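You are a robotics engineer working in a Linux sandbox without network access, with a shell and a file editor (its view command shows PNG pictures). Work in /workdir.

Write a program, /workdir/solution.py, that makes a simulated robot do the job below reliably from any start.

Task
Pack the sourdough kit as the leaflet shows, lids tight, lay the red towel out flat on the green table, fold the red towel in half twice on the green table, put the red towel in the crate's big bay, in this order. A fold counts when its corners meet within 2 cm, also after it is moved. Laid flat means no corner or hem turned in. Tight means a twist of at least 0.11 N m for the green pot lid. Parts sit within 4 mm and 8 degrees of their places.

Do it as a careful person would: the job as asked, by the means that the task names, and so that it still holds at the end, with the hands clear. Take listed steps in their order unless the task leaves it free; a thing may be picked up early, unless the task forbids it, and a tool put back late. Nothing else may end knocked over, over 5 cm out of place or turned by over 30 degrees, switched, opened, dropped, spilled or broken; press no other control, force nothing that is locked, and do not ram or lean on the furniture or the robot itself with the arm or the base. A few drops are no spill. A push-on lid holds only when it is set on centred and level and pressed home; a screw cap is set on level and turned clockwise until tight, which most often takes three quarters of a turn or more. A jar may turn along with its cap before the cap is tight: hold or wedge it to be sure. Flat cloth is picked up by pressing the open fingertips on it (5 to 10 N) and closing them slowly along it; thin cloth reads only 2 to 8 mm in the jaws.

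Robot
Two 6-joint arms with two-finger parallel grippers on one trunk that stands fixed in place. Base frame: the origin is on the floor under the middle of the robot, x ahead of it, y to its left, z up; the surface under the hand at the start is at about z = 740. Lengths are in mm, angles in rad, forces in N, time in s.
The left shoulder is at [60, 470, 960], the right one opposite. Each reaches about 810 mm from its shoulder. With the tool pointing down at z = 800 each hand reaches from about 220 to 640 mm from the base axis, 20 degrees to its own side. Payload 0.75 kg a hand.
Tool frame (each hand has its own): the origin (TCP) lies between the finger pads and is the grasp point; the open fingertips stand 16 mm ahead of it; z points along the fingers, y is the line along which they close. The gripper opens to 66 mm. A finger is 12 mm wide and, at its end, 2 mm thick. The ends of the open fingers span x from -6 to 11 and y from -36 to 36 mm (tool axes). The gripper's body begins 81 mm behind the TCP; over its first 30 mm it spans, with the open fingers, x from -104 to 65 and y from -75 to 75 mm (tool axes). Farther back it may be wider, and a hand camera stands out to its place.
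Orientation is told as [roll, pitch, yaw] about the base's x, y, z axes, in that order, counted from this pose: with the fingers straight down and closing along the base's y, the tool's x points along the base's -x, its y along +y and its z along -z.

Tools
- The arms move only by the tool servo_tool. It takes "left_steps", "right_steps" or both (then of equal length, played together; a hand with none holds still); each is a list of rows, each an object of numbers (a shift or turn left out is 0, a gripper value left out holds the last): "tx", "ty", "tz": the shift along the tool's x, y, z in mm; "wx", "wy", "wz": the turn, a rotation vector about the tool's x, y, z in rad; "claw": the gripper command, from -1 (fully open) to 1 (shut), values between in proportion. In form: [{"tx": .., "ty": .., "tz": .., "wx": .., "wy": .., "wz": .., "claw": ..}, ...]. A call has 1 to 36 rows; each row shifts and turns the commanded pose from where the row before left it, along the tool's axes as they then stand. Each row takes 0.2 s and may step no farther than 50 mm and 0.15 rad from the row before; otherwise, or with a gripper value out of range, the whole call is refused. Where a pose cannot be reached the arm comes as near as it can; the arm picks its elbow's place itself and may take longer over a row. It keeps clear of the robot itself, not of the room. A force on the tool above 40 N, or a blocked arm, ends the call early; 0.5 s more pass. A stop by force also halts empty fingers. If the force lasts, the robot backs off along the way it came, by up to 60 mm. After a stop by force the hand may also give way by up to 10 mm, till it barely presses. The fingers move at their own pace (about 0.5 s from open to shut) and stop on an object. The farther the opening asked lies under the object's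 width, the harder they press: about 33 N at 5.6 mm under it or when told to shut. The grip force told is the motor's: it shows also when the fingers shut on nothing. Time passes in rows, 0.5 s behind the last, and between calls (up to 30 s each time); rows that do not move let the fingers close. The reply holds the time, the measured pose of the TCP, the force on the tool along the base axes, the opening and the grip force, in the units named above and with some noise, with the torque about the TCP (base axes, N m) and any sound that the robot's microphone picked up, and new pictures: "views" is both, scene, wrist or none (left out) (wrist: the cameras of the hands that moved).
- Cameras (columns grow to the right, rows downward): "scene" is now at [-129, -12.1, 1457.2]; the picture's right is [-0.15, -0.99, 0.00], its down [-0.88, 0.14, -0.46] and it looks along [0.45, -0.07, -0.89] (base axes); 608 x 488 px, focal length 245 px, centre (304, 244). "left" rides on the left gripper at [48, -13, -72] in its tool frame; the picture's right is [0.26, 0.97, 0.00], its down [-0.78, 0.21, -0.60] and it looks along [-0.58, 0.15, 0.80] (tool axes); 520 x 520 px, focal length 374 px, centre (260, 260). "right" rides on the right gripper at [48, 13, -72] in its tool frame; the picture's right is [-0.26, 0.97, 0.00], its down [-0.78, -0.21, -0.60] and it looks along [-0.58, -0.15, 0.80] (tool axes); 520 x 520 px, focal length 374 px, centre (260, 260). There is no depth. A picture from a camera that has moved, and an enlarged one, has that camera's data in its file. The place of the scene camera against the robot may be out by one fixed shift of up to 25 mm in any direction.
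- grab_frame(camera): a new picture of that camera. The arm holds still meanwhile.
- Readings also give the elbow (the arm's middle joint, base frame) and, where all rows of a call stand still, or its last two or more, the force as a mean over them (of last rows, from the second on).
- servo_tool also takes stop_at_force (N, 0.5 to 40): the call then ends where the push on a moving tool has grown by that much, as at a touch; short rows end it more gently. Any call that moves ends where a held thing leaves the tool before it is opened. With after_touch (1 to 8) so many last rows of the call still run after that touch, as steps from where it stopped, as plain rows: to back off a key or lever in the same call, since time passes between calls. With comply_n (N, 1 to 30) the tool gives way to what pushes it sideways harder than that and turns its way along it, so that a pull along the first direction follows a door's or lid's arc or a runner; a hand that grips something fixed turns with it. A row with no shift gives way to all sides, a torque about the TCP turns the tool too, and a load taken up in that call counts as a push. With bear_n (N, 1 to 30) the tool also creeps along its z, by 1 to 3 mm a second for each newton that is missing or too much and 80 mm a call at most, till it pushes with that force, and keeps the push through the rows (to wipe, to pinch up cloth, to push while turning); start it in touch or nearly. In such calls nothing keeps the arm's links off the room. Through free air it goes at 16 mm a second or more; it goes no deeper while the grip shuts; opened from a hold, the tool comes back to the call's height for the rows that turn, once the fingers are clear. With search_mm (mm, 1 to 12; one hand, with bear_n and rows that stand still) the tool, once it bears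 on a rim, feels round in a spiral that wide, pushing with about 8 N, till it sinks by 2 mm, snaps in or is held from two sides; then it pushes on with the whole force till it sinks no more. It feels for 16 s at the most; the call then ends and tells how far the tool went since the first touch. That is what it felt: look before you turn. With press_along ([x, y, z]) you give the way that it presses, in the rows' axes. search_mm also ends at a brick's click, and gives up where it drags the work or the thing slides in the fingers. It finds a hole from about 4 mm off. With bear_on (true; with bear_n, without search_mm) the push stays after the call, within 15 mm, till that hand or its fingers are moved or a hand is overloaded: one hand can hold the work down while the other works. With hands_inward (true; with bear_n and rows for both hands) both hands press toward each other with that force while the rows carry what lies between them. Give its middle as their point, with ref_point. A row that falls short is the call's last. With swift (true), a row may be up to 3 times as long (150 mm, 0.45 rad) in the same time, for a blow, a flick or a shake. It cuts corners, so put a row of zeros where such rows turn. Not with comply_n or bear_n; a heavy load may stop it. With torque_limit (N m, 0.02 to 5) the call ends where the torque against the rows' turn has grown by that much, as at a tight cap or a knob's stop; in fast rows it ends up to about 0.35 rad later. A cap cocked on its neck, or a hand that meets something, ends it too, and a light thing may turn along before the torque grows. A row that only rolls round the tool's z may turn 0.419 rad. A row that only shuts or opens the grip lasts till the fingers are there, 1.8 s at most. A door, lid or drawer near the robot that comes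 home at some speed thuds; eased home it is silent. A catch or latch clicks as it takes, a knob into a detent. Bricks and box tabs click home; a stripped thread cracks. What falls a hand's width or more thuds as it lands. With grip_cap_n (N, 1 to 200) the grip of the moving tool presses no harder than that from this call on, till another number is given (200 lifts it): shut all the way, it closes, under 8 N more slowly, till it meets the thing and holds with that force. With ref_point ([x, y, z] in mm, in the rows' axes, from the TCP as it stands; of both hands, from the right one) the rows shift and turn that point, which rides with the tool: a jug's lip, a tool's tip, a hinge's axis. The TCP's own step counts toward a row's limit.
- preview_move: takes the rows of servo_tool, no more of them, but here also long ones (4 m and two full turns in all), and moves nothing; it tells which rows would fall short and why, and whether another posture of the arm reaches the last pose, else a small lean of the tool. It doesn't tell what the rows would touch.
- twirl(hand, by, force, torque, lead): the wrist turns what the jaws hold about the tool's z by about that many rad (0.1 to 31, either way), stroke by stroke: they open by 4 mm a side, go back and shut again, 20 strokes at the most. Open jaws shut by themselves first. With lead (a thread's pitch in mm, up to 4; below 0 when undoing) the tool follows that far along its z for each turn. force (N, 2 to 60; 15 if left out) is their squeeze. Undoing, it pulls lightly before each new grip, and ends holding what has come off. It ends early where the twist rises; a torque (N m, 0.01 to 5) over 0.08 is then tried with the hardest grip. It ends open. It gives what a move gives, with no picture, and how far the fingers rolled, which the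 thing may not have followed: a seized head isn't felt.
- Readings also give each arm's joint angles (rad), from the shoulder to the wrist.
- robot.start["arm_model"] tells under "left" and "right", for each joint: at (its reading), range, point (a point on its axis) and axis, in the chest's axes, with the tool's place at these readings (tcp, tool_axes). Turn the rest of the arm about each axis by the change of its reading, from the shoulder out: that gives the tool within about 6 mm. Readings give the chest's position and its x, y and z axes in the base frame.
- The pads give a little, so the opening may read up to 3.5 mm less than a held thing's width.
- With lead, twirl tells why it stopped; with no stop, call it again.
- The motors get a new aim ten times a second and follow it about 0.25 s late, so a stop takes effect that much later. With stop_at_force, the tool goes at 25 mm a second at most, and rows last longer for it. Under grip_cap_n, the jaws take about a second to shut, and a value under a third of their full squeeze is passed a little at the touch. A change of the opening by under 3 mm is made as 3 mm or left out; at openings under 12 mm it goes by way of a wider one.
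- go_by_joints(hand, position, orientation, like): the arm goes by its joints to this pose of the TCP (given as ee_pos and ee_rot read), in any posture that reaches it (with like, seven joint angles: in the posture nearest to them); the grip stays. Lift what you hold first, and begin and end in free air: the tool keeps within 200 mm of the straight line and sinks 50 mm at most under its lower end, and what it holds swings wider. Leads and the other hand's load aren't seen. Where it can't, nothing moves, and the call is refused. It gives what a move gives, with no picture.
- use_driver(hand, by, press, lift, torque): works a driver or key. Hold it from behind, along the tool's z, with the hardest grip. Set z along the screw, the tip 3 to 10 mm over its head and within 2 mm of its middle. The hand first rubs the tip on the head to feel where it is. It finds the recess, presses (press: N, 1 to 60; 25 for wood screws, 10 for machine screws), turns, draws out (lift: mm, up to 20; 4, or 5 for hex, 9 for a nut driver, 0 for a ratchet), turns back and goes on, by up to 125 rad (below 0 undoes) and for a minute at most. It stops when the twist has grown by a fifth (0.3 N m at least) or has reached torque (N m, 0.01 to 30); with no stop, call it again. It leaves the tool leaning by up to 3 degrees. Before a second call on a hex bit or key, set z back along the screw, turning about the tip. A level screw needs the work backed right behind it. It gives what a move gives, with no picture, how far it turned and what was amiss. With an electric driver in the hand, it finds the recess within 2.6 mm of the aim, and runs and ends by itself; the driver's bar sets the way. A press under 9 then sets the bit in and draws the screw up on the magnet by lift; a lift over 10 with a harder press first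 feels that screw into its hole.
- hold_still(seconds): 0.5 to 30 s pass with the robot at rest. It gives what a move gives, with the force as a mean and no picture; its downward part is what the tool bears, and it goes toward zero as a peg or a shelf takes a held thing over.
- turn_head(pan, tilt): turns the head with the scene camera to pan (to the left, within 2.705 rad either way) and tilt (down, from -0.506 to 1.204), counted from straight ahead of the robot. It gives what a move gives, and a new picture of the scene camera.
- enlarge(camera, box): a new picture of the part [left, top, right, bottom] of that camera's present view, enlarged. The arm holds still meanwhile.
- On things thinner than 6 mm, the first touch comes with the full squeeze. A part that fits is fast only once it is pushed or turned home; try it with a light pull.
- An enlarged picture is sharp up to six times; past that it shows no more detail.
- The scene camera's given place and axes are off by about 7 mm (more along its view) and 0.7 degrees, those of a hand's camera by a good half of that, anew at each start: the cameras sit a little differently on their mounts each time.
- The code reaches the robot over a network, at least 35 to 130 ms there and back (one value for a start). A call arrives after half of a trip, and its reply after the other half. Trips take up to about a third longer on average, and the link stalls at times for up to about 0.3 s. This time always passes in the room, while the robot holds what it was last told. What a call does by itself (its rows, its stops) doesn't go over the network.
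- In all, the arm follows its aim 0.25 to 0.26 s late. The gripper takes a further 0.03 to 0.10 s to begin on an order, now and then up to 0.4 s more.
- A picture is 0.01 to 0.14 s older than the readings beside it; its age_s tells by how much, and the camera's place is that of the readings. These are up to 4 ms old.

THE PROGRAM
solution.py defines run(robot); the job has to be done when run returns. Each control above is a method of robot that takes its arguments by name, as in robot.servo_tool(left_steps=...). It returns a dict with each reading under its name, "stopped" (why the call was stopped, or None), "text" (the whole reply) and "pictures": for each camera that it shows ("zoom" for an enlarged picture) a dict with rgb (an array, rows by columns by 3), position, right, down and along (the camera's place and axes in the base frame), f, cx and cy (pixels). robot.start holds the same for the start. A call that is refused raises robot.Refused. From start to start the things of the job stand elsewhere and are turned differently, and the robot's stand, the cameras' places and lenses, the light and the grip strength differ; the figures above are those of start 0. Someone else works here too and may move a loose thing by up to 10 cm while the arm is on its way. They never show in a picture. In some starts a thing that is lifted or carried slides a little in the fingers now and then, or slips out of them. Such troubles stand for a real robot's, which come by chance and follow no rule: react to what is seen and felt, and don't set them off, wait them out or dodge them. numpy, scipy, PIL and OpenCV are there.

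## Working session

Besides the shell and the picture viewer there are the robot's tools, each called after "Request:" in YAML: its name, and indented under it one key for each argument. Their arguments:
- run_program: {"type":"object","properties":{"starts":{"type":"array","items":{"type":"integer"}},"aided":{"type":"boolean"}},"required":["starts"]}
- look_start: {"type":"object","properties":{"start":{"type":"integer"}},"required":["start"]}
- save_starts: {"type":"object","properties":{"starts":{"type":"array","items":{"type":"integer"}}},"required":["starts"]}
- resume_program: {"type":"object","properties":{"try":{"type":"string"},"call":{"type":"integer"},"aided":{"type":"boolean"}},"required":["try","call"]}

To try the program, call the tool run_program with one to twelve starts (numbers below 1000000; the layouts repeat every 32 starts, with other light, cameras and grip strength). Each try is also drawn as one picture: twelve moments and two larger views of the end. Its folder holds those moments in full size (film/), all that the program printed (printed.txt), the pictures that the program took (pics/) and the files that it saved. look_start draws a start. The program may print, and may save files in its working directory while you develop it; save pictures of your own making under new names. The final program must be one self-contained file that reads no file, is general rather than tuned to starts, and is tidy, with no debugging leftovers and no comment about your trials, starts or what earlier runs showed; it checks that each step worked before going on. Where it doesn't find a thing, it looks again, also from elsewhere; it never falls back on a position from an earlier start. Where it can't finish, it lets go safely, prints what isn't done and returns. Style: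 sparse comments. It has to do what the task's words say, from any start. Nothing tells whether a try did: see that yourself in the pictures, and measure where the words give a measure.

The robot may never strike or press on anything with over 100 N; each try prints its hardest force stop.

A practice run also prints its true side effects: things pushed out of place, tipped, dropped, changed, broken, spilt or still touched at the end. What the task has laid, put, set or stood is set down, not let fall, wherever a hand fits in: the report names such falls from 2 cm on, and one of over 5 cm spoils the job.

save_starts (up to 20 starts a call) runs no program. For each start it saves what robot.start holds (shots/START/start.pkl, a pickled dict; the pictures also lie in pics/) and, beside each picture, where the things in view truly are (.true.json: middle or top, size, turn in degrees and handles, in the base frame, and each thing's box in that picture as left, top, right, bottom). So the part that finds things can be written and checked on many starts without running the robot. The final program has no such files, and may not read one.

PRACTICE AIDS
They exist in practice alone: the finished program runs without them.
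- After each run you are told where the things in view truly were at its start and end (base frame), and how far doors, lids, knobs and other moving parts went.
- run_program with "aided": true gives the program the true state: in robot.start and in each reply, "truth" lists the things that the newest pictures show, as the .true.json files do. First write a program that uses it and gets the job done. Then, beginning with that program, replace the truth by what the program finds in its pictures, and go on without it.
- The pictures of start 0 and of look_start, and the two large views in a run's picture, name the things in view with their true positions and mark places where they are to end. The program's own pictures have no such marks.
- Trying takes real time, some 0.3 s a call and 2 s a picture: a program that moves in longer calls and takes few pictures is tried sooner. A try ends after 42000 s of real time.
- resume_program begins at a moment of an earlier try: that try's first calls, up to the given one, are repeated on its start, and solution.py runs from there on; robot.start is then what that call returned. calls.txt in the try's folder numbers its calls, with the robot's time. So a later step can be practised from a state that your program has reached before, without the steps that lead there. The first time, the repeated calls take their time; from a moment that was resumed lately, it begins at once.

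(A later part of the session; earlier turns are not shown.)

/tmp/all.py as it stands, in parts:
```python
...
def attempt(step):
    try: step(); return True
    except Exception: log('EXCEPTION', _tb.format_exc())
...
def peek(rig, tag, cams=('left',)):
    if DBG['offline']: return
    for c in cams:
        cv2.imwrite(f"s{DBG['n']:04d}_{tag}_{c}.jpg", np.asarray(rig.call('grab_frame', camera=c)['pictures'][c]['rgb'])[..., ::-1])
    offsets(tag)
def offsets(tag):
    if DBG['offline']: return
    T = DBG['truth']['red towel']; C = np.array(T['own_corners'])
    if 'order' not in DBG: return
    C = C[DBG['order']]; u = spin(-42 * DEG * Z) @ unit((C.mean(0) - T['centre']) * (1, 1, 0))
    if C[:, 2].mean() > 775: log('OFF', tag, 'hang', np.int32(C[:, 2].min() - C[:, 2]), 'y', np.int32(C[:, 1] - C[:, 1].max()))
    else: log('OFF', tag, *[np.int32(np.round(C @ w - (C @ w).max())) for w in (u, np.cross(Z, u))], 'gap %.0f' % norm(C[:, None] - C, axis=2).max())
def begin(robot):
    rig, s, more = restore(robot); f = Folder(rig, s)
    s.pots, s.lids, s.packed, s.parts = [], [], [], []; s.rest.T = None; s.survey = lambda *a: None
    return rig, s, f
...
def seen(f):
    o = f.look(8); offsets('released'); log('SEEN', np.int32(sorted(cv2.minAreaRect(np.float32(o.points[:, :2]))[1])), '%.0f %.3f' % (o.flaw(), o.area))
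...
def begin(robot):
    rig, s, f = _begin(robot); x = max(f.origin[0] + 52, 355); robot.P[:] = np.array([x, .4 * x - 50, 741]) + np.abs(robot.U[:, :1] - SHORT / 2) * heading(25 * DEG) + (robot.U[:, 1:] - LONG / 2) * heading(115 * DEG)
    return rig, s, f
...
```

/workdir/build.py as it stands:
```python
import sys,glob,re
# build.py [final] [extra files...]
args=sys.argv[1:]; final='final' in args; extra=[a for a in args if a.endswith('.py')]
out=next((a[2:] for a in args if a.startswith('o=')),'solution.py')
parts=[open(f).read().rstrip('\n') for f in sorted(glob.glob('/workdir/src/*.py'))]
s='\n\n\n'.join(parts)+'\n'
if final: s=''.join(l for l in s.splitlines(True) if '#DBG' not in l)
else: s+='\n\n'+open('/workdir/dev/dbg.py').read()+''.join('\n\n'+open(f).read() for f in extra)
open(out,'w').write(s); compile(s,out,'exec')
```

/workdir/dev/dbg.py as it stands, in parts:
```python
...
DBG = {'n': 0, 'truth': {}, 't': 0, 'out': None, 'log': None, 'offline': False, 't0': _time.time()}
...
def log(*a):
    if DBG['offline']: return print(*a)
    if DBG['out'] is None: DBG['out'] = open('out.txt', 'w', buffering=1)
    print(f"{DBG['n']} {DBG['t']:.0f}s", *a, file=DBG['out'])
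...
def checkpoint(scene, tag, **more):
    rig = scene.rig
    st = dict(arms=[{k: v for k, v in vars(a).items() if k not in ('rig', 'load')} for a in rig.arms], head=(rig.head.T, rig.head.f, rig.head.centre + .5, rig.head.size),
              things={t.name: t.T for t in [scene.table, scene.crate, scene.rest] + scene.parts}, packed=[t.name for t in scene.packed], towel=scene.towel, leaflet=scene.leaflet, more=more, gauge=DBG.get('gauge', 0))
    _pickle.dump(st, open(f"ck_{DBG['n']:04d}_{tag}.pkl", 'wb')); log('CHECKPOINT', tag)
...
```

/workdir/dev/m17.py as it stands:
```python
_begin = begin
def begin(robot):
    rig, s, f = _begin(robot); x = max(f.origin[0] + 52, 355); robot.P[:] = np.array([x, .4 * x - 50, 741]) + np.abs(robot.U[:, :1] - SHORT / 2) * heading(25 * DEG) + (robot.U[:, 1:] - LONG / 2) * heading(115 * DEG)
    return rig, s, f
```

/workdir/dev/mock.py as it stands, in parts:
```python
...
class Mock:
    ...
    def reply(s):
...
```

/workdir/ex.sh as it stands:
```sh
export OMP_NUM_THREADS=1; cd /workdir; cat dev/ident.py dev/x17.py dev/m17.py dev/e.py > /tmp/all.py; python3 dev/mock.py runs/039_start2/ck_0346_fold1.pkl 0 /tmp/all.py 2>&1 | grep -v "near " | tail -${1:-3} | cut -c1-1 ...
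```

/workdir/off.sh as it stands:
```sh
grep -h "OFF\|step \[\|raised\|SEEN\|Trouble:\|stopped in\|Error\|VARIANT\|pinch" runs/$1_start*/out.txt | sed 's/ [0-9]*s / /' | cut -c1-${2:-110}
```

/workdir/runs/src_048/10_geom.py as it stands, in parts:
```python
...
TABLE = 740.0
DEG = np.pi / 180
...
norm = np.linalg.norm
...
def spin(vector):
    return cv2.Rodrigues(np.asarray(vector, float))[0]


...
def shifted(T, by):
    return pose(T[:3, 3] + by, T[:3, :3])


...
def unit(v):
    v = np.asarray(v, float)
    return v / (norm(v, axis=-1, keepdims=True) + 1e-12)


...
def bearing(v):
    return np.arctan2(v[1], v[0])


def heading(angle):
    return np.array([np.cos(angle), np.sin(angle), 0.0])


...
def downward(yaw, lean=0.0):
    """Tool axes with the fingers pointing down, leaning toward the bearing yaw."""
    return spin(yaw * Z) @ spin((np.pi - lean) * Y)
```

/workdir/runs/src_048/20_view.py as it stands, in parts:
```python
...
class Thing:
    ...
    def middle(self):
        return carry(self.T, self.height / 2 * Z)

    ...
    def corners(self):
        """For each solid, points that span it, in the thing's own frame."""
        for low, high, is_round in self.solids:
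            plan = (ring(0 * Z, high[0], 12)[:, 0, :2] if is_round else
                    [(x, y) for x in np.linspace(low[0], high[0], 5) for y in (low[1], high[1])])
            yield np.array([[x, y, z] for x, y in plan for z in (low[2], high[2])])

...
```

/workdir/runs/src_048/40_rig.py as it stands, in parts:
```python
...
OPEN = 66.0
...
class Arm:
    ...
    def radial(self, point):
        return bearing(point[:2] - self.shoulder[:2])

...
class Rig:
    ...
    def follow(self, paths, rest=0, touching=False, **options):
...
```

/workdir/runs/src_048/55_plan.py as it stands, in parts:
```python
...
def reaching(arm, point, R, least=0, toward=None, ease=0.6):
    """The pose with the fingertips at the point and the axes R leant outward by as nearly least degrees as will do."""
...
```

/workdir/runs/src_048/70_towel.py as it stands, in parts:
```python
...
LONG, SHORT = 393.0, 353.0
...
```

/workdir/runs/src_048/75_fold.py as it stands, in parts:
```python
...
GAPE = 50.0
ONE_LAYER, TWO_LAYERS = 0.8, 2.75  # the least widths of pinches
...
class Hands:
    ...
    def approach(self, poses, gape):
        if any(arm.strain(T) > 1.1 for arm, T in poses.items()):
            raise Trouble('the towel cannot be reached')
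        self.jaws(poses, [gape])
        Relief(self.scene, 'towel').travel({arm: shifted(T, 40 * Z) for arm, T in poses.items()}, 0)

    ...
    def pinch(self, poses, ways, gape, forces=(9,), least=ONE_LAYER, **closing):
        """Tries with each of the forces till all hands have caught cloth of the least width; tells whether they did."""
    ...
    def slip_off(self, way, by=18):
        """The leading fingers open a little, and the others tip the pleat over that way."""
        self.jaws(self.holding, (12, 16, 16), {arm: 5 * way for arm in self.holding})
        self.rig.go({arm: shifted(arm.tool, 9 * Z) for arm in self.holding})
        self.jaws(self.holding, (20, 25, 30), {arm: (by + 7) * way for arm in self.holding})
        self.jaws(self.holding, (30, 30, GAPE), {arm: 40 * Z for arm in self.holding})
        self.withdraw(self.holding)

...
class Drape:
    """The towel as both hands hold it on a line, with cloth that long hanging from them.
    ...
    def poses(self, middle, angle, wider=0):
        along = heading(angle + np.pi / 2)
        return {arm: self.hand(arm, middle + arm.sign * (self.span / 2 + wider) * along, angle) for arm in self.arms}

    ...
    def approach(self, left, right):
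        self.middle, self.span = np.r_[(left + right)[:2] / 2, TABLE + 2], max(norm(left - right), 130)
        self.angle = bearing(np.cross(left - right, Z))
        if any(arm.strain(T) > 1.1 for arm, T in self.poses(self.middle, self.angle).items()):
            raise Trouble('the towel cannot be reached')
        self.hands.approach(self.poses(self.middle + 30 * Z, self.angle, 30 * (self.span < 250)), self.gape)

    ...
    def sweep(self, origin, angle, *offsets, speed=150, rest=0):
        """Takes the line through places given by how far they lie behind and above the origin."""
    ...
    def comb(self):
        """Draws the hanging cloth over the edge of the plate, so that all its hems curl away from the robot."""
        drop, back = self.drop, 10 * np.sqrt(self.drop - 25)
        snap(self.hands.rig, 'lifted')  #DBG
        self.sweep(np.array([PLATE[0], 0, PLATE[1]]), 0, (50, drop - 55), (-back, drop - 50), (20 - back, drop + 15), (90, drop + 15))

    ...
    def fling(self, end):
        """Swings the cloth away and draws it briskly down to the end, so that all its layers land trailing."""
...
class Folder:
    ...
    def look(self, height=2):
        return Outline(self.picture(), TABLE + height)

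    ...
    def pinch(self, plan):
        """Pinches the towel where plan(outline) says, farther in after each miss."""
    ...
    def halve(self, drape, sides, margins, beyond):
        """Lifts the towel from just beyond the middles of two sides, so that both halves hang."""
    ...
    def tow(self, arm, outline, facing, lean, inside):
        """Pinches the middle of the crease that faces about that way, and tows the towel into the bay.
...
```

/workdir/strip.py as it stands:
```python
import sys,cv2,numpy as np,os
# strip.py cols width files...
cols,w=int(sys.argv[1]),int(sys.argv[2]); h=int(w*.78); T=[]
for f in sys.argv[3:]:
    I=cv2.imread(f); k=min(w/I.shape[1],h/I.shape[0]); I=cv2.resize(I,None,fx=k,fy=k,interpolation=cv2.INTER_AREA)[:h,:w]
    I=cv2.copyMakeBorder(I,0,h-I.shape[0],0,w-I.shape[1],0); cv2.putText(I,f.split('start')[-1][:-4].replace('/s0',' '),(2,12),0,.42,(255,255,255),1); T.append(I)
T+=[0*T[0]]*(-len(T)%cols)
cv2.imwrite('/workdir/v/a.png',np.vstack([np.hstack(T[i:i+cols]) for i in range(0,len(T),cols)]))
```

Request:
resume_program:
  try: "039_start2"
  call: 346
  aided: true

```text
start 2: the program ran to its end; ended at 626 s after 38 calls; force stops 0; side effects: sk starter on the floor; sk flour on the floor; sk flour lid on the floor; sk seed on the floor; sk seed lid on the floor; sk salt on the floor; picture: runs/049_start2/film.png
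truly, at the start (base frame, mm): sourdough kit crate middle [601.0, -340.0, 758.0], turned -119.0 degrees; starter pot middle [514.0, 232.0, 771.0], turned 154.0 degrees; flour pot middle [348.0, 358.0, 768.0], turned -118.0 degrees; seed pot middle [606.0, 85.0, 765.0], turned -117.0 degrees; salt pot middle [610.0, 405.0, 762.0], turned -74.0 degrees; round flour brush middle [424.0, 236.0, 768.0], turned 0.0 degrees; small bowl scraper middle [533.0, 440.0, 776.0], turned -112.0 degrees; green pot lid middle [604.0, 278.0, 747.0], turned 161.0 degrees; yellow pot lid middle [488.0, 95.0, 747.0], turned -158.0 degrees; purple pot lid middle [507.0, 334.0, 747.0], turned -180.0 degrees; blue pot lid middle [320.0, 178.0, 747.0], turned -120.0 degrees; red towel middle [410.0, -37.0, 758.0], its own corners [[470.0, 22.0, 741.0], [540.0, -83.0, 752.0], [350.0, -58.0, 741.0], [351.0, 77.0, 741.0]], 29% lying open; green table top [600.0, -20.0, 740.0], turned -90.0 degrees; crate's big bay top [656.0, -370.0, 745.0], turned -119.0 degrees; scraper rest middle [533.0, 440.0, 749.0], turned -112.0 degrees
truly, at the end (base frame, mm): sourdough kit crate middle [464.0, -419.0, 758.0], turned -9.0 degrees; green pot lid middle [591.0, 351.0, 747.0], turned 164.0 degrees; red towel middle [376.0, 55.0, 745.0], its own corners [[474.0, 139.0, 743.0], [466.0, 141.0, 745.0], [442.0, 159.0, 741.0], [456.0, 148.0, 743.0]], 27% lying open; green table top [600.0, -20.0, 740.0], turned -90.0 degrees; crate's big bay top [474.0, -358.0, 745.0], turned -9.0 degrees
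```

```bash
cd /workdir && bash off.sh 049 | grep -v "pinch\|OFF hung\|OFF f1"; python3 strip.py 3 400 $(ls runs/049*/s*left.jpg | grep -v "lifted\|hung" | tr ' ' '?') $(ls runs/049*/s*look.jpg | tail -1); grep -n "" runs/048_start125/out.txt | awk -F'[: ]' '$2<716' | grep -v "lower\|TRUE\|mount\|  look" | cut -d: -f2- | cut -c1-150 | tail -75
```

```text
3 OFF1 start across [6. 3.] along [-2. -0.] at [553. 550.]
7 OFF1 pressed across [6. 3.] along [-2. -0.] at [553. 550.]
8 OFF1 dragged across [5. 1.] along [-1.  0.] at [544. 542.]
10 OFF1 off across [5. 1.] along [-2.  0.] at [543. 542.]
19   raised [('left', 3.2), ('right', 5.2)]
20 OFF lifted hang [ -7  -5   0 -12] y [  0  -9 -28 -39]
24 OFF laid [-30 -17   0 -10] [  0 -13 -23 -16] gap 38
28 OFF tipped [-32 -18   0  -8] [  0 -12 -21 -18] gap 38
30 OFF pressed [-30 -17   0  -7] [  0 -12 -21 -18] gap 37
32 OFF dragged [-31 -17   0  -8] [  0 -12 -22 -19] gap 38
33 OFF jerked [-30 -17   0  -7] [  0 -12 -23 -20] gap 38
37 OFF released [-30 -17   0  -8] [  0 -12 -23 -20] gap 38
37 SEEN [192 213] 22 0.265
617 1089s   ! servo_tool {'right hand out of reach, approached as far as the arm can': "row 1 (row 1: the arm would meet the robot's body; short by 4.
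618 1090s   ! servo_tool {'right hand out of reach, approached as far as the arm can': "row 1 (row 1: the arm would meet the robot's body; short by 4.
619 1091s   ! servo_tool {'right hand out of reach, approached as far as the arm can': "row 1 (row 1: the arm would meet the robot's body; short by 4.
620 1091s   ! servo_tool {'right hand out of reach, approached as far as the arm can': "row 1 (row 1: the arm would meet the robot's body; short by 4.
621 1092s   ! servo_tool {'right hand out of reach, approached as far as the arm can': "row 1 (row 1: the arm would meet the robot's body; short by 4.
622 1093s   ! servo_tool {'right hand out of reach, approached as far as the arm can': "row 1 (row 1: the arm would meet the robot's body; short by 4.
622 1093s corner 1.8 24.3
622 1093s   SEAT scraper [-4.5 -4.3 40. ] tilt 173 yaw 7.0 z [781.0, 850.0] crate [392.0, -267.0] -173.0 F [1.0, 1.2, 3.3]
626 1106s   blade 0.83 [ 0.4  0.1 -0.2 -0.   0.2 -0. ]
630 1120s   sight right [-0.2  0.   0.2  0.  -0.   0. ] chi 0.4 held 0.00 {'crate': 0.9, 'table': 0.2}
631 1120s   blade 0.24 [-4.1  0.1  3.7 -0.   0.8  0. ]
633 1123s   ! servo_tool {'right hand out of reach, approached as far as the arm can': "row 1 (row 1: the arm would meet the robot's body; short by 4.
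634 1124s   ! servo_tool {'right hand out of reach, approached as far as the arm can': "row 1 (row 1: the arm would meet the robot's body; short by 4.
635 1124s   ! servo_tool {'right hand out of reach, approached as far as the arm can': "row 1 (row 1: the arm would meet the robot's body; short by 5.
636 1125s   ! servo_tool {'right hand out of reach, approached as far as the arm can': "row 1 (row 1: the arm would meet the robot's body; short by 5.
637 1126s   ! servo_tool {'right hand out of reach, approached as far as the arm can': "row 1 (row 1: the arm would meet the robot's body; short by 4.
638 1127s   ! servo_tool {'right hand out of reach, approached as far as the arm can': "row 1 (row 1: the arm would meet the robot's body; short by 4.
639 1127s   ! servo_tool {'right hand out of reach, approached as far as the arm can': "row 1 (row 1: the arm would meet the robot's body; short by 5.
640 1128s   ! servo_tool {'right hand out of reach, approached as far as the arm can': "row 1 (row 1: the arm would meet the robot's body; short by 4.
640 1128s corner -1.8 22.5
640 1128s   SEAT scraper [-7.5 -4.3 37. ] tilt 174 yaw 7.0 z [778.0, 847.0] crate [392.0, -267.0] -173.0 F [1.3, 1.7, 2.8]
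644 1142s   blade 0.82 [-0.4  0.   0.5 -0.  -0.2 -0. ]
649 1158s   sight right [-0.  0.  0. -0. -0. -0.] chi 0.0 held 0.00 {'crate': 0.8}
650 1158s   blade 0.17 [ 0.4  0.1  5.7 -0.1  1.5  0.1]
652 1160s   ! servo_tool {'right hand out of reach, approached as far as the arm can': "row 1 (row 1: the arm would meet the robot's body; short by 3.
653 1161s   ! servo_tool {'right hand out of reach, approached as far as the arm can': "row 1 (row 1: the arm would meet the robot's body; short by 3.
654 1162s   ! servo_tool {'right hand out of reach, approached as far as the arm can': "row 1 (row 1: the arm would meet the robot's body; short by 3.
656 1163s   ! servo_tool {'right hand out of reach, approached as far as the arm can': "row 1 (row 1: the arm would meet the robot's body; short by 4.
660 1166s   ! servo_tool {'right hand out of reach, approached as far as the arm can': "row 1 (row 1: the arm would meet the robot's body; short by 3.
660 1166s corner 0.5 24.5
660 1166s   SEAT scraper [-2.5 -0.3 41. ] tilt 172 yaw 7.0 z [781.0, 851.0] crate [392.0, -267.0] -173.0 F [2.8, 2.0, 2.3]
665 1181s   blade 0.83 [ 0.1  0.  -0.1 -0.   0.  -0. ]
670 1197s   sight right [-0.   0.  -0.2 -0.   0.   0. ] chi 0.4 held 0.00 {'crate': 0.8}
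671 1197s   blade 0.16 [-13.5   0.1  -2.2   0.    5.1  -0. ]
673 1200s   ! servo_tool {'right hand out of reach, approached as far as the arm can': "row 1 (row 1: the arm would meet the robot's body; short by 4.
675 1201s   ! servo_tool {'right hand out of reach, approached as far as the arm can': "row 1 (row 1: the arm would meet the robot's body; short by 3.
677 1203s   ! servo_tool {'right hand out of reach, approached as far as the arm can': "row 1 (row 1: the arm would meet the robot's body; short by 4.
679 1204s   ! servo_tool {'right hand out of reach, approached as far as the arm can': "row 1 (row 1: the arm would meet the robot's body; short by 4.
680 1205s   ! servo_tool {'right hand out of reach, approached as far as the arm can': "row 1 (row 1: the arm would meet the robot's body; short by 3.
680 1205s corner -0.5 24.6
680 1205s   SEAT scraper [-2.4 -1.3 41. ] tilt 173 yaw 7.0 z [781.0, 851.0] crate [392.0, -267.0] -173.0 F [0.6, 1.7, 3.1]
685 1220s   blade 0.82 [ 0.1  0.  -0.1 -0.  -0.1 -0. ]
689 1236s TROUBLE an arm is held up
702 1255s   find green pot [0.82, 0.71, 0.46]
702 1255s   find yellow pot [0.78, 0.68, 0.47]
702 1255s   find purple pot [0.8, 0.7, 0.53]
702 1255s   find blue pot [0.73, 0.63, 0.3]
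702 1255s   find green lid [0.89, 0.79]
702 1255s   find yellow lid [0.92, 0.82]
702 1255s   find purple lid [0.93, 0.83]
702 1255s   find blue lid [0.88, 0.78]
702 1255s   find brush [0.93, 0.83, 0.57]
702 1255s   find scraper [0.92, 0.82, 0.24]
702 1255s   find scraper rest [0.86, 0.75]
704 1266s   ! servo_tool {'stopped': 'stopped in row 12 (right hand): the force on the tool passed its limit at 42 N (the readings are from after the 
706 1269s   find scraper [0.2, 0.11, 0.21]
706 1269s TROUBLE the scraper is no longer where it was
715 1275s   find green pot [0.81, 0.71, 0.45]
715 1275s   find yellow pot [0.78, 0.68, 0.47]
715 1275s   find purple pot [0.8, 0.7, 0.55]
715 1275s   find blue pot [0.7, 0.6, 0.27]
715 1275s   find green lid [0.89, 0.79]
715 1275s   find yellow lid [0.92, 0.82]
715 1275s   find purple lid [0.93, 0.83]
715 1275s   find blue lid [0.88, 0.78]
715 1275s   find brush [0.95, 0.85, 0.57]
715 1275s   find scraper [0.14, 0.6]
715 1275s   find scraper rest [0.87, 0.76]
715 1275s TROUBLE the scraper cannot be reached
  File "solution.py", line 2760, in attempt
    try: step(); return True
         ~~~~^^
  File "solution.py", line 1818, in pack
    raise Trouble('not packed: ' + ', '.join(part.name for part in scene.parts if part not in scene.packed))
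```

```bash
cd /workdir && export OMP_NUM_THREADS=1 && cat > dev/x20.py <<'E'
def trials(robot, V, order):
    rig, s, f = begin(robot); DBG['order'] = [2, 3, 0, 1]; h = f.hands
    d = Drape(h, (LONG - GAPE) / 2, forces=(20, 23), least=1 if DBG['offline'] else TWO_LAYERS, stride=OPEN, grip_cap_n=45)
    f.halve(d, [2, 0], (24, 12), 5); d.comb(); end = np.array([310, 40, TABLE]); d.flung = True
    get = lambda: np.zeros((4, 3)) if DBG['offline'] else np.array(DBG['truth']['red towel']['own_corners'])[DBG['order']]
    for k in order:
        rows = np.array(V[k], float) * (1, d.drop)
        d.sweep(end, 0, *[(40, 110)] * int(d.middle[2] < TABLE + 60), rows[0] + (0, 10), rows[0], speed=220, rest=2); H = get()
        middles = [end + (b, 0, a) for b, a in rows[1:]]; legs = [d.poses(m, 0) for m in middles]; t = rig.reply['time_s']
        rig.follow({arm: [leg[arm] for leg in legs] for arm in d.arms}, touching=True, swift=True); d.middle = middles[-1]; C = get()
        log('OFF', k, 'late %.1f' % (rig.reply['time_s'] - t - .2 * len(legs)), 'hz', np.int32(H[:, 2].min() - H[:, 2]), 'hx', np.int32(H[:, 0] - 310 - rows[0, 0]), '| x', np.int32(C[:, 0] - C[:, 0].max()), 'y', np.int32(C[:, 1] - C[:, 1].max()), 'gap %.0f' % norm(C[:, None] - C, axis=2).max(), rig.left.width)
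        if norm(C[:, None] - C, axis=2).max() > 45: d.sweep(end, 0, (40, 110), (40, 230), speed=220); d.flung = False; d.comb(); d.flung = True
    return f, d
def snap(*a): pass
E
cat dev/x20.py - > dev/e.py <<'E'
def run(robot):
    trials(robot, {
     0: [(50,1.08),(155,1.08),(260,1.04),(142,.7),(42,.28),(15,.19)],
     1: [(-20,1.08),(120,1.08),(260,1.04),(125,.72),(-5,.36),(-10,.15)],
     2: [(230,1.1),(120,1.1),(10,1.1),(135,1.08),(260,1.0),(142,.6),(42,.2),(15,.15)],
     3: [(-20,1.08),(90,1.08),(200,1.04),(95,.66),(15,.25),(0,.15)],
     4: [(-30,1.1),(100,1.08),(220,.95),(115,.5),(10,.17),(0,.1)],
     5: [(260,1.06),(140,.8),(30,.35),(10,.15)]}, [0, 1, 3, 2, 4, 0, 1, 3, 2, 4, 5])
E
bash ex.sh 30 | grep -i "reach\|error\|time"
```

```text
time 74.20000000000039
```

Request:
resume_program:
  try: "039_start2"
  call: 346
  aided: true

```text
start 2: the program ran to its end; ended at 644 s after 35 calls; force stops 0; side effects: sk starter on the floor; sk flour on the floor; sk flour lid on the floor; sk seed on the floor; sk seed lid on the floor; sk salt on the floor; picture: runs/050_start2/film.png
truly, at the start (base frame, mm): sourdough kit crate middle [601.0, -340.0, 758.0], turned -119.0 degrees; starter pot middle [514.0, 232.0, 771.0], turned 154.0 degrees; flour pot middle [348.0, 358.0, 768.0], turned -118.0 degrees; seed pot middle [606.0, 85.0, 765.0], turned -117.0 degrees; salt pot middle [610.0, 405.0, 762.0], turned -74.0 degrees; round flour brush middle [424.0, 236.0, 768.0], turned 0.0 degrees; small bowl scraper middle [533.0, 440.0, 776.0], turned -112.0 degrees; green pot lid middle [604.0, 278.0, 747.0], turned 161.0 degrees; yellow pot lid middle [488.0, 95.0, 747.0], turned -158.0 degrees; purple pot lid middle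 [507.0, 334.0, 747.0], turned -180.0 degrees; blue pot lid middle [320.0, 178.0, 747.0], turned -120.0 degrees; red towel middle [410.0, -37.0, 758.0], its own corners [[470.0, 22.0, 741.0], [540.0, -83.0, 752.0], [350.0, -58.0, 741.0], [351.0, 77.0, 741.0]], 29% lying open; green table top [600.0, -20.0, 740.0], turned -90.0 degrees; crate's big bay top [656.0, -370.0, 745.0], turned -119.0 degrees; scraper rest middle [533.0, 440.0, 749.0], turned -112.0 degrees
truly, at the end (base frame, mm): sourdough kit crate middle [464.0, -419.0, 758.0], turned -9.0 degrees; starter pot middle [342.0, 652.0, 31.0], turned -142.0 degrees; flour pot middle [322.0, 600.0, 28.0], turned -4.0 degrees; small bowl scraper middle [373.0, 730.0, 2.0], turned -177.0 degrees; green pot lid middle [591.0, 351.0, 747.0], turned 164.0 degrees; yellow pot lid middle [419.0, 759.0, 11.0], turned -5.0 degrees; purple pot lid middle [452.0, 728.0, 15.0], turned 36.0 degrees; blue pot lid middle [369.0, 725.0, 11.0], turned 60.0 degrees; red towel middle [392.0, 37.0, 748.0], its own corners [[489.0, 112.0, 741.0], [488.0, 113.0, 748.0], [476.0, 125.0, 741.0], [488.0, 118.0, 741.0]], 24% lying open; green table top [600.0, -20.0, 740.0], turned -90.0 degrees; crate's big bay top [474.0, -358.0, 745.0], turned -9.0 degrees
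```

```bash
cd /workdir && bash off.sh 050 150 | grep -v "pinch"; grep -h " fold2 " runs/048*/out.txt | cut -d' ' -f1,4- | tr '\n' ';'; python3 strip.py 4 330 $(for s in 101 105 108 112 114 119 96 98; do n=$(grep -m1 " flung " runs/048_start$s/out.txt | cut -d' ' -f1); ls runs/048_start$s/s$(printf %04d $((n+2)))_laid.jpg; done)
```

```text
10   raised [('left', 5.8), ('right', 2.9)]
14 OFF 0 late 0.8 hz [-5  0  0 -7] hx [-12   3  17  27] | x [-15  -3   0  -4] y [  0 -10 -13 -13] gap 21 5.5
16 OFF 1 late 1.1 hz [-9 -3  0 -5] hx [-38 -29 -13   2] | x [-14  -2   0  -4] y [  0  -9 -16 -16] gap 22 5.5
18 OFF 3 late 0.9 hz [-10  -3   0  -6] hx [-43 -28 -14   0] | x [-15  -3   0  -4] y [  0  -9 -13 -14] gap 21 5.5
20 OFF 2 late 1.1 hz [-4  0  0 -7] hx [-7 10 20 28] | x [-14  -2   0  -3] y [  0  -8 -13 -12] gap 20 5.5
22 OFF 4 late 1.0 hz [-10  -2   0  -6] hx [-36 -19  -6   6] | x [-15  -6   0  -1] y [  0  -4 -13 -13] gap 20 5.5
24 OFF 0 late 0.8 hz [-7 -2  0 -5] hx [-32 -24  -4  11] | x [-13  -1   0  -1] y [  0  -7 -12 -15] gap 20 5.5
26 OFF 1 late 0.9 hz [-7 -3  0 -5] hx [-32 -27  -7   7] | x [-13  -1   0  -3] y [  0  -8 -16 -18] gap 22 5.5
28 OFF 3 late 0.8 hz [-9 -4  0 -4] hx [-45 -38 -19  -4] | x [-14  -1   0  -1] y [  0  -8 -14 -16] gap 21 5.5
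30 OFF 2 late 1.0 hz [-5 -1  0 -8] hx [-14   0  16  30] | x [-13  -1   0  -3] y [  0  -6 -13 -15] gap 19 5.8
32 OFF 4 late 1.1 hz [-11  -5   0  -5] hx [-46 -33  -9   2] | x [-12  -2  -1   0] y [  0  -5 -14 -15] gap 20 5.8
34 OFF 5 late 0.9 hz [-4 -1  0 -7] hx [-10  -2   8  24] | x [-13  -1   0  -1] y [  0  -7 -13 -12] gap 18 5.8
982 True 24 [181 214];1066 True 4 [193 214];1013 True 26 [186 211];1066 True 23 [186 204];1117 True 2 [181 212];1370 True 17 [187 205];913 True 4 [229 242];1003 True 4 [182 205];1476 True 17 [181 212];1241 True 2 [186 202];1100 True 55 [206 212];949 True 14 [182 200];1057 True 2 [183 218];1242 True 32 [182 212];
```

View /workdir/v/a.png

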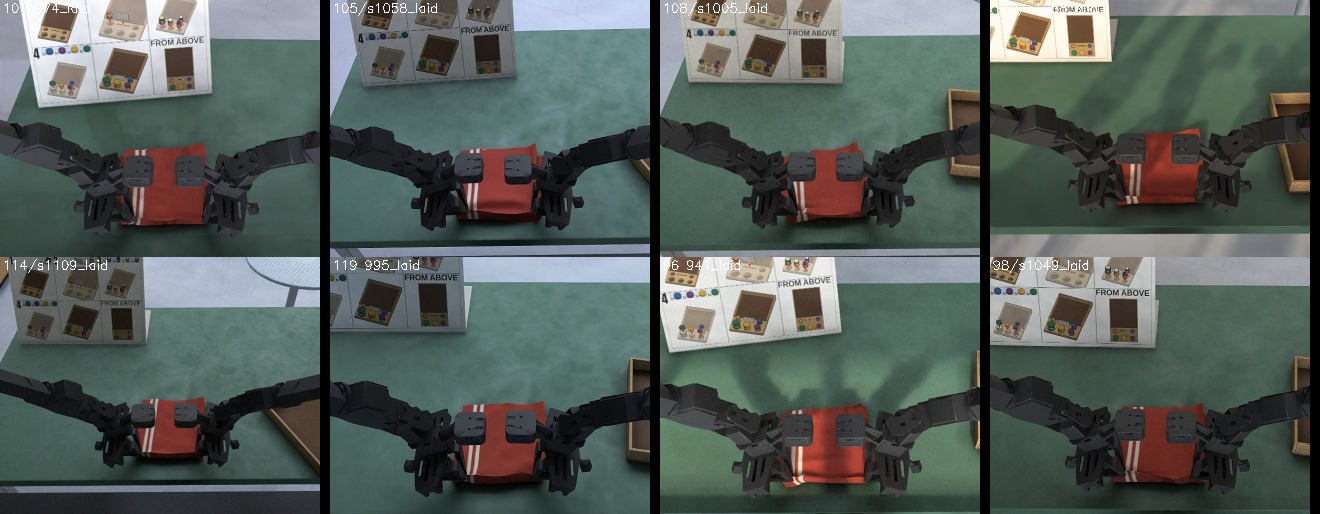

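```bash
cd /workdir && export OMP_NUM_THREADS=1 && cat > dev/e.py <<'E'
class Packet(Drape):
    slant = 0
    def hand(self, arm, point, angle):
        spare = (30 if point[2] > TABLE + 80 else 10) * heading(arm.radial(point))
        return shifted(reaching(arm, point + spare, self.R, self.slant, angle, 0.8), -spare)
def snap(rig, tag, cams=()): offsets(tag)
def run(robot):
    rig, s, f = begin(robot); DBG['order'] = [2, 3, 0, 1]; h = f.hands; arm = rig.right
    d = Drape(h, (LONG - GAPE) / 2, forces=(20, 23), least=1 if DBG['offline'] else TWO_LAYERS, stride=OPEN, grip_cap_n=45)
    f.halve(d, [2, 0], (24, 12), 5); d.comb(); d.fling(np.array([310, 40, TABLE])); h.slip_off(-X)
    o = f.look(14); offsets('released'); checkpoint(s, 'fold2')
    a, b = o.corners[[3, 0]]; way, middle = np.cross(unit(b - a), Z), (a + b) / 2
    R = spin(8 * DEG * np.cross(Z, way)) @ downward(bearing(way) + np.pi / 2)
    T = shifted(reaching(arm, middle - 31 * way - 12 * Z, R, 0, bearing(way) - np.pi / 2, 0.8), 25 * way)
    h.approach({arm: T}, 50); h.pinch({arm: T}, {arm: -way}, 50)
    p = Packet(h, (LONG - GAPE) / 2); p.arms, p.span, p.middle, p.angle, p.R = [arm], 0, arm.tip, 0, downward(-np.pi / 2)
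    for p.slant, x in ((0, 310), (30, 345), (0, 310)):
        p.sweep(p.middle, 0, (30, 100), (40, 215)); peek(rig, 'up', ['right']); p.fling(np.array([x, 10, TABLE])); log('VARIANT', p.slant, arm.width)
    h.slip_off(-X); seen(f)
    attempt(lambda: f.tow(arm, f.look(14), -X, 8, 31)); f.look(14); offsets('end')
E
bash ex.sh 40 | grep -i "reach\|error\|time"
```

```text
time 168.39999999999918
```

Request:
resume_program:
  try: "039_start2"
  call: 346
  aided: true

```text
start 2: the program crashed; ended at 622 s after 29 calls; force stops 0; side effects: sk starter on the floor; sk flour on the floor; sk flour lid on the floor; sk seed on the floor; sk seed lid on the floor; sk salt on the floor; picture: runs/051_start2/film.png
truly, at the start (base frame, mm): sourdough kit crate middle [601.0, -340.0, 758.0], turned -119.0 degrees; starter pot middle [514.0, 232.0, 771.0], turned 154.0 degrees; flour pot middle [348.0, 358.0, 768.0], turned -118.0 degrees; seed pot middle [606.0, 85.0, 765.0], turned -117.0 degrees; salt pot middle [610.0, 405.0, 762.0], turned -74.0 degrees; round flour brush middle [424.0, 236.0, 768.0], turned 0.0 degrees; small bowl scraper middle [533.0, 440.0, 776.0], turned -112.0 degrees; green pot lid middle [604.0, 278.0, 747.0], turned 161.0 degrees; yellow pot lid middle [488.0, 95.0, 747.0], turned -158.0 degrees; purple pot lid middle [507.0, 334.0, 747.0], turned -180.0 degrees; blue pot lid middle [320.0, 178.0, 747.0], turned -120.0 degrees; red towel middle [410.0, -37.0, 758.0], its own corners [[470.0, 22.0, 741.0], [540.0, -83.0, 752.0], [350.0, -58.0, 741.0], [351.0, 77.0, 741.0]], 29% lying open; green table top [600.0, -20.0, 740.0], turned -90.0 degrees; crate's big bay top [656.0, -370.0, 745.0], turned -119.0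 degrees; scraper rest middle [533.0, 440.0, 749.0], turned -112.0 degrees
truly, at the end (base frame, mm): sourdough kit crate middle [464.0, -419.0, 758.0], turned -9.0 degrees; starter pot middle [342.0, 652.0, 31.0], turned -142.0 degrees; flour pot middle [322.0, 600.0, 28.0], turned -4.0 degrees; small bowl scraper middle [373.0, 730.0, 2.0], turned -177.0 degrees; green pot lid middle [591.0, 351.0, 747.0], turned 164.0 degrees; yellow pot lid middle [419.0, 759.0, 11.0], turned -5.0 degrees; purple pot lid middle [452.0, 728.0, 15.0], turned 36.0 degrees; blue pot lid middle [369.0, 725.0, 11.0], turned 60.0 degrees; red towel middle [392.0, 39.0, 744.0], its own corners [[498.0, 108.0, 747.0], [488.0, 107.0, 750.0], [485.0, 124.0, 742.0], [496.0, 114.0, 742.0]], 27% lying open; green table top [600.0, -20.0, 740.0], turned -90.0 degrees; crate's big bay top [474.0, -358.0, 745.0], turned -9.0 degrees
Traceback (most recent call last):
  File "solution.py", line 2835, in run
    p.sweep(p.middle, 0, (30, 100), (40, 215)); peek(rig, 'up', ['right']); p.fling(np.array([x, 10, TABLE])); log('VARIANT', p.slant, arm.width)
    ~~~~~~~^^^^^^^^^^^^^^^^^^^^^^^^^^^^^^^^^^^
  File "solution.py", line 2193, in sweep
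    self.hands.move(*legs, speed=240, rest=rest)
    ~~~~~~~~~~~~~~~^^^^^^^^^^^^^^^^^^^^^^^^^^^^^
  File "solution.py", line 2020, in move
    raise Trouble('the towel slipped out of the fingers')
<run_path>.Trouble: the towel slipped out of the fingers
```

```bash
cd /workdir && bash off.sh 051 | grep -v "pinch"; grep -h "CLOTH" runs/051*/out.txt | tail -1 | cut -c1-120; python3 strip.py 4 330 runs/051*/s*right.jpg $(ls runs/051*/s*look.jpg | tail -4)
```

```text
10   raised [('left', 5.8), ('right', 2.9)]
11 OFF lifted hang [-7 -2  0 -6] y [  0 -10 -28 -41]
13 OFF hung [-23 -13  -7   0] [  0 -14 -30 -37] gap 44
15 OFF laid [-16  -3   0  -4] [  0  -9 -13 -13] gap 21
23 OFF released [-14  -2   0  -5] [  0  -9 -15 -17] gap 21
27   ! servo_tool {'stopped': 'stopped in row 4 (right hand): the held thing left the tool; the commanded pose
27   raised [('right', 0.0)]
23 606s   CLOTH  [[490, 108, 747], [485, 106, 749], [477, 124, 742], [488, 114, 742]] 0.27 759.0 {}
[ WARN:0@0.009] global loadsave.cpp:275 findDecoder imread_('runs/051*/s*right.jpg'): can't open/read file: check file path/integrity
Traceback (most recent call last):
  File "/workdir/strip.py", line 5, in <module>
    I=cv2.imread(f); k=min(w/I.shape[1],h/I.shape[0]); I=cv2.resize(I,None,fx=k,fy=k,interpolation=cv2.INTER_AREA)[:h,:w]
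                             ^^^^^^^
AttributeError: 'NoneType' object has no attribute 'shape'
```

```bash
cd /workdir; ls; wc -l src/*; cat ex.sh; cat dev/e.py
```

```text
both.sh
build.py
camerr.py
ck.py
dev
e1.py
ed.py
ex.sh
lay.py
mont.py
off.sh
pick.py
pick2.py
pics
pics.sh
runs
seg.sh
shots
solution.py
src
start0
strip.py
sum.sh
sv
v
    96 src/10_geom.py
   415 src/20_view.py
    40 src/30_kin.py
   276 src/40_rig.py
   362 src/50_scene.py
    88 src/55_plan.py
   529 src/60_kit.py
   157 src/70_towel.py
   624 src/75_fold.py
    52 src/90_run.py
  2639 total
export OMP_NUM_THREADS=1; cd /workdir; cat dev/ident.py dev/x17.py dev/m17.py dev/e.py > /tmp/all.py; python3 dev/mock.py runs/039_start2/ck_0346_fold1.pkl 0 /tmp/all.py 2>&1 | grep -v "near " | tail -${1:-3} | cut -c1-160; python3 build.py dev/ident.py dev/state.py dev/x17.py dev/e.py
class Packet(Drape):
    slant = 0
    def hand(self, arm, point, angle):
        spare = (30 if point[2] > TABLE + 80 else 10) * heading(arm.radial(point))
        return shifted(reaching(arm, point + spare, self.R, self.slant, angle, 0.8), -spare)
def snap(rig, tag, cams=()): offsets(tag)
def run(robot):
    rig, s, f = begin(robot); DBG['order'] = [2, 3, 0, 1]; h = f.hands; arm = rig.right
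    d = Drape(h, (LONG - GAPE) / 2, forces=(20, 23), least=1 if DBG['offline'] else TWO_LAYERS, stride=OPEN, grip_cap_n=45)
    f.halve(d, [2, 0], (24, 12), 5); d.comb(); d.fling(np.array([310, 40, TABLE])); h.slip_off(-X)
    o = f.look(14); offsets('released'); checkpoint(s, 'fold2')
    a, b = o.corners[[3, 0]]; way, middle = np.cross(unit(b - a), Z), (a + b) / 2
    R = spin(8 * DEG * np.cross(Z, way)) @ downward(bearing(way) + np.pi / 2)
    T = shifted(reaching(arm, middle - 31 * way - 12 * Z, R, 0, bearing(way) - np.pi / 2, 0.8), 25 * way)
    h.approach({arm: T}, 50); h.pinch({arm: T}, {arm: -way}, 50)
    p = Packet(h, (LONG - GAPE) / 2); p.arms, p.span, p.middle, p.angle, p.R = [arm], 0, arm.tip, 0, downward(-np.pi / 2)
    for p.slant, x in ((0, 310), (30, 345), (0, 310)):
        p.sweep(p.middle, 0, (30, 100), (40, 215)); peek(rig, 'up', ['right']); p.fling(np.array([x, 10, TABLE])); log('VARIANT', p.slant, arm.width)
    h.slip_off(-X); seen(f)
    attempt(lambda: f.tow(arm, f.look(14), -X, 8, 31)); f.look(14); offsets('end')
```

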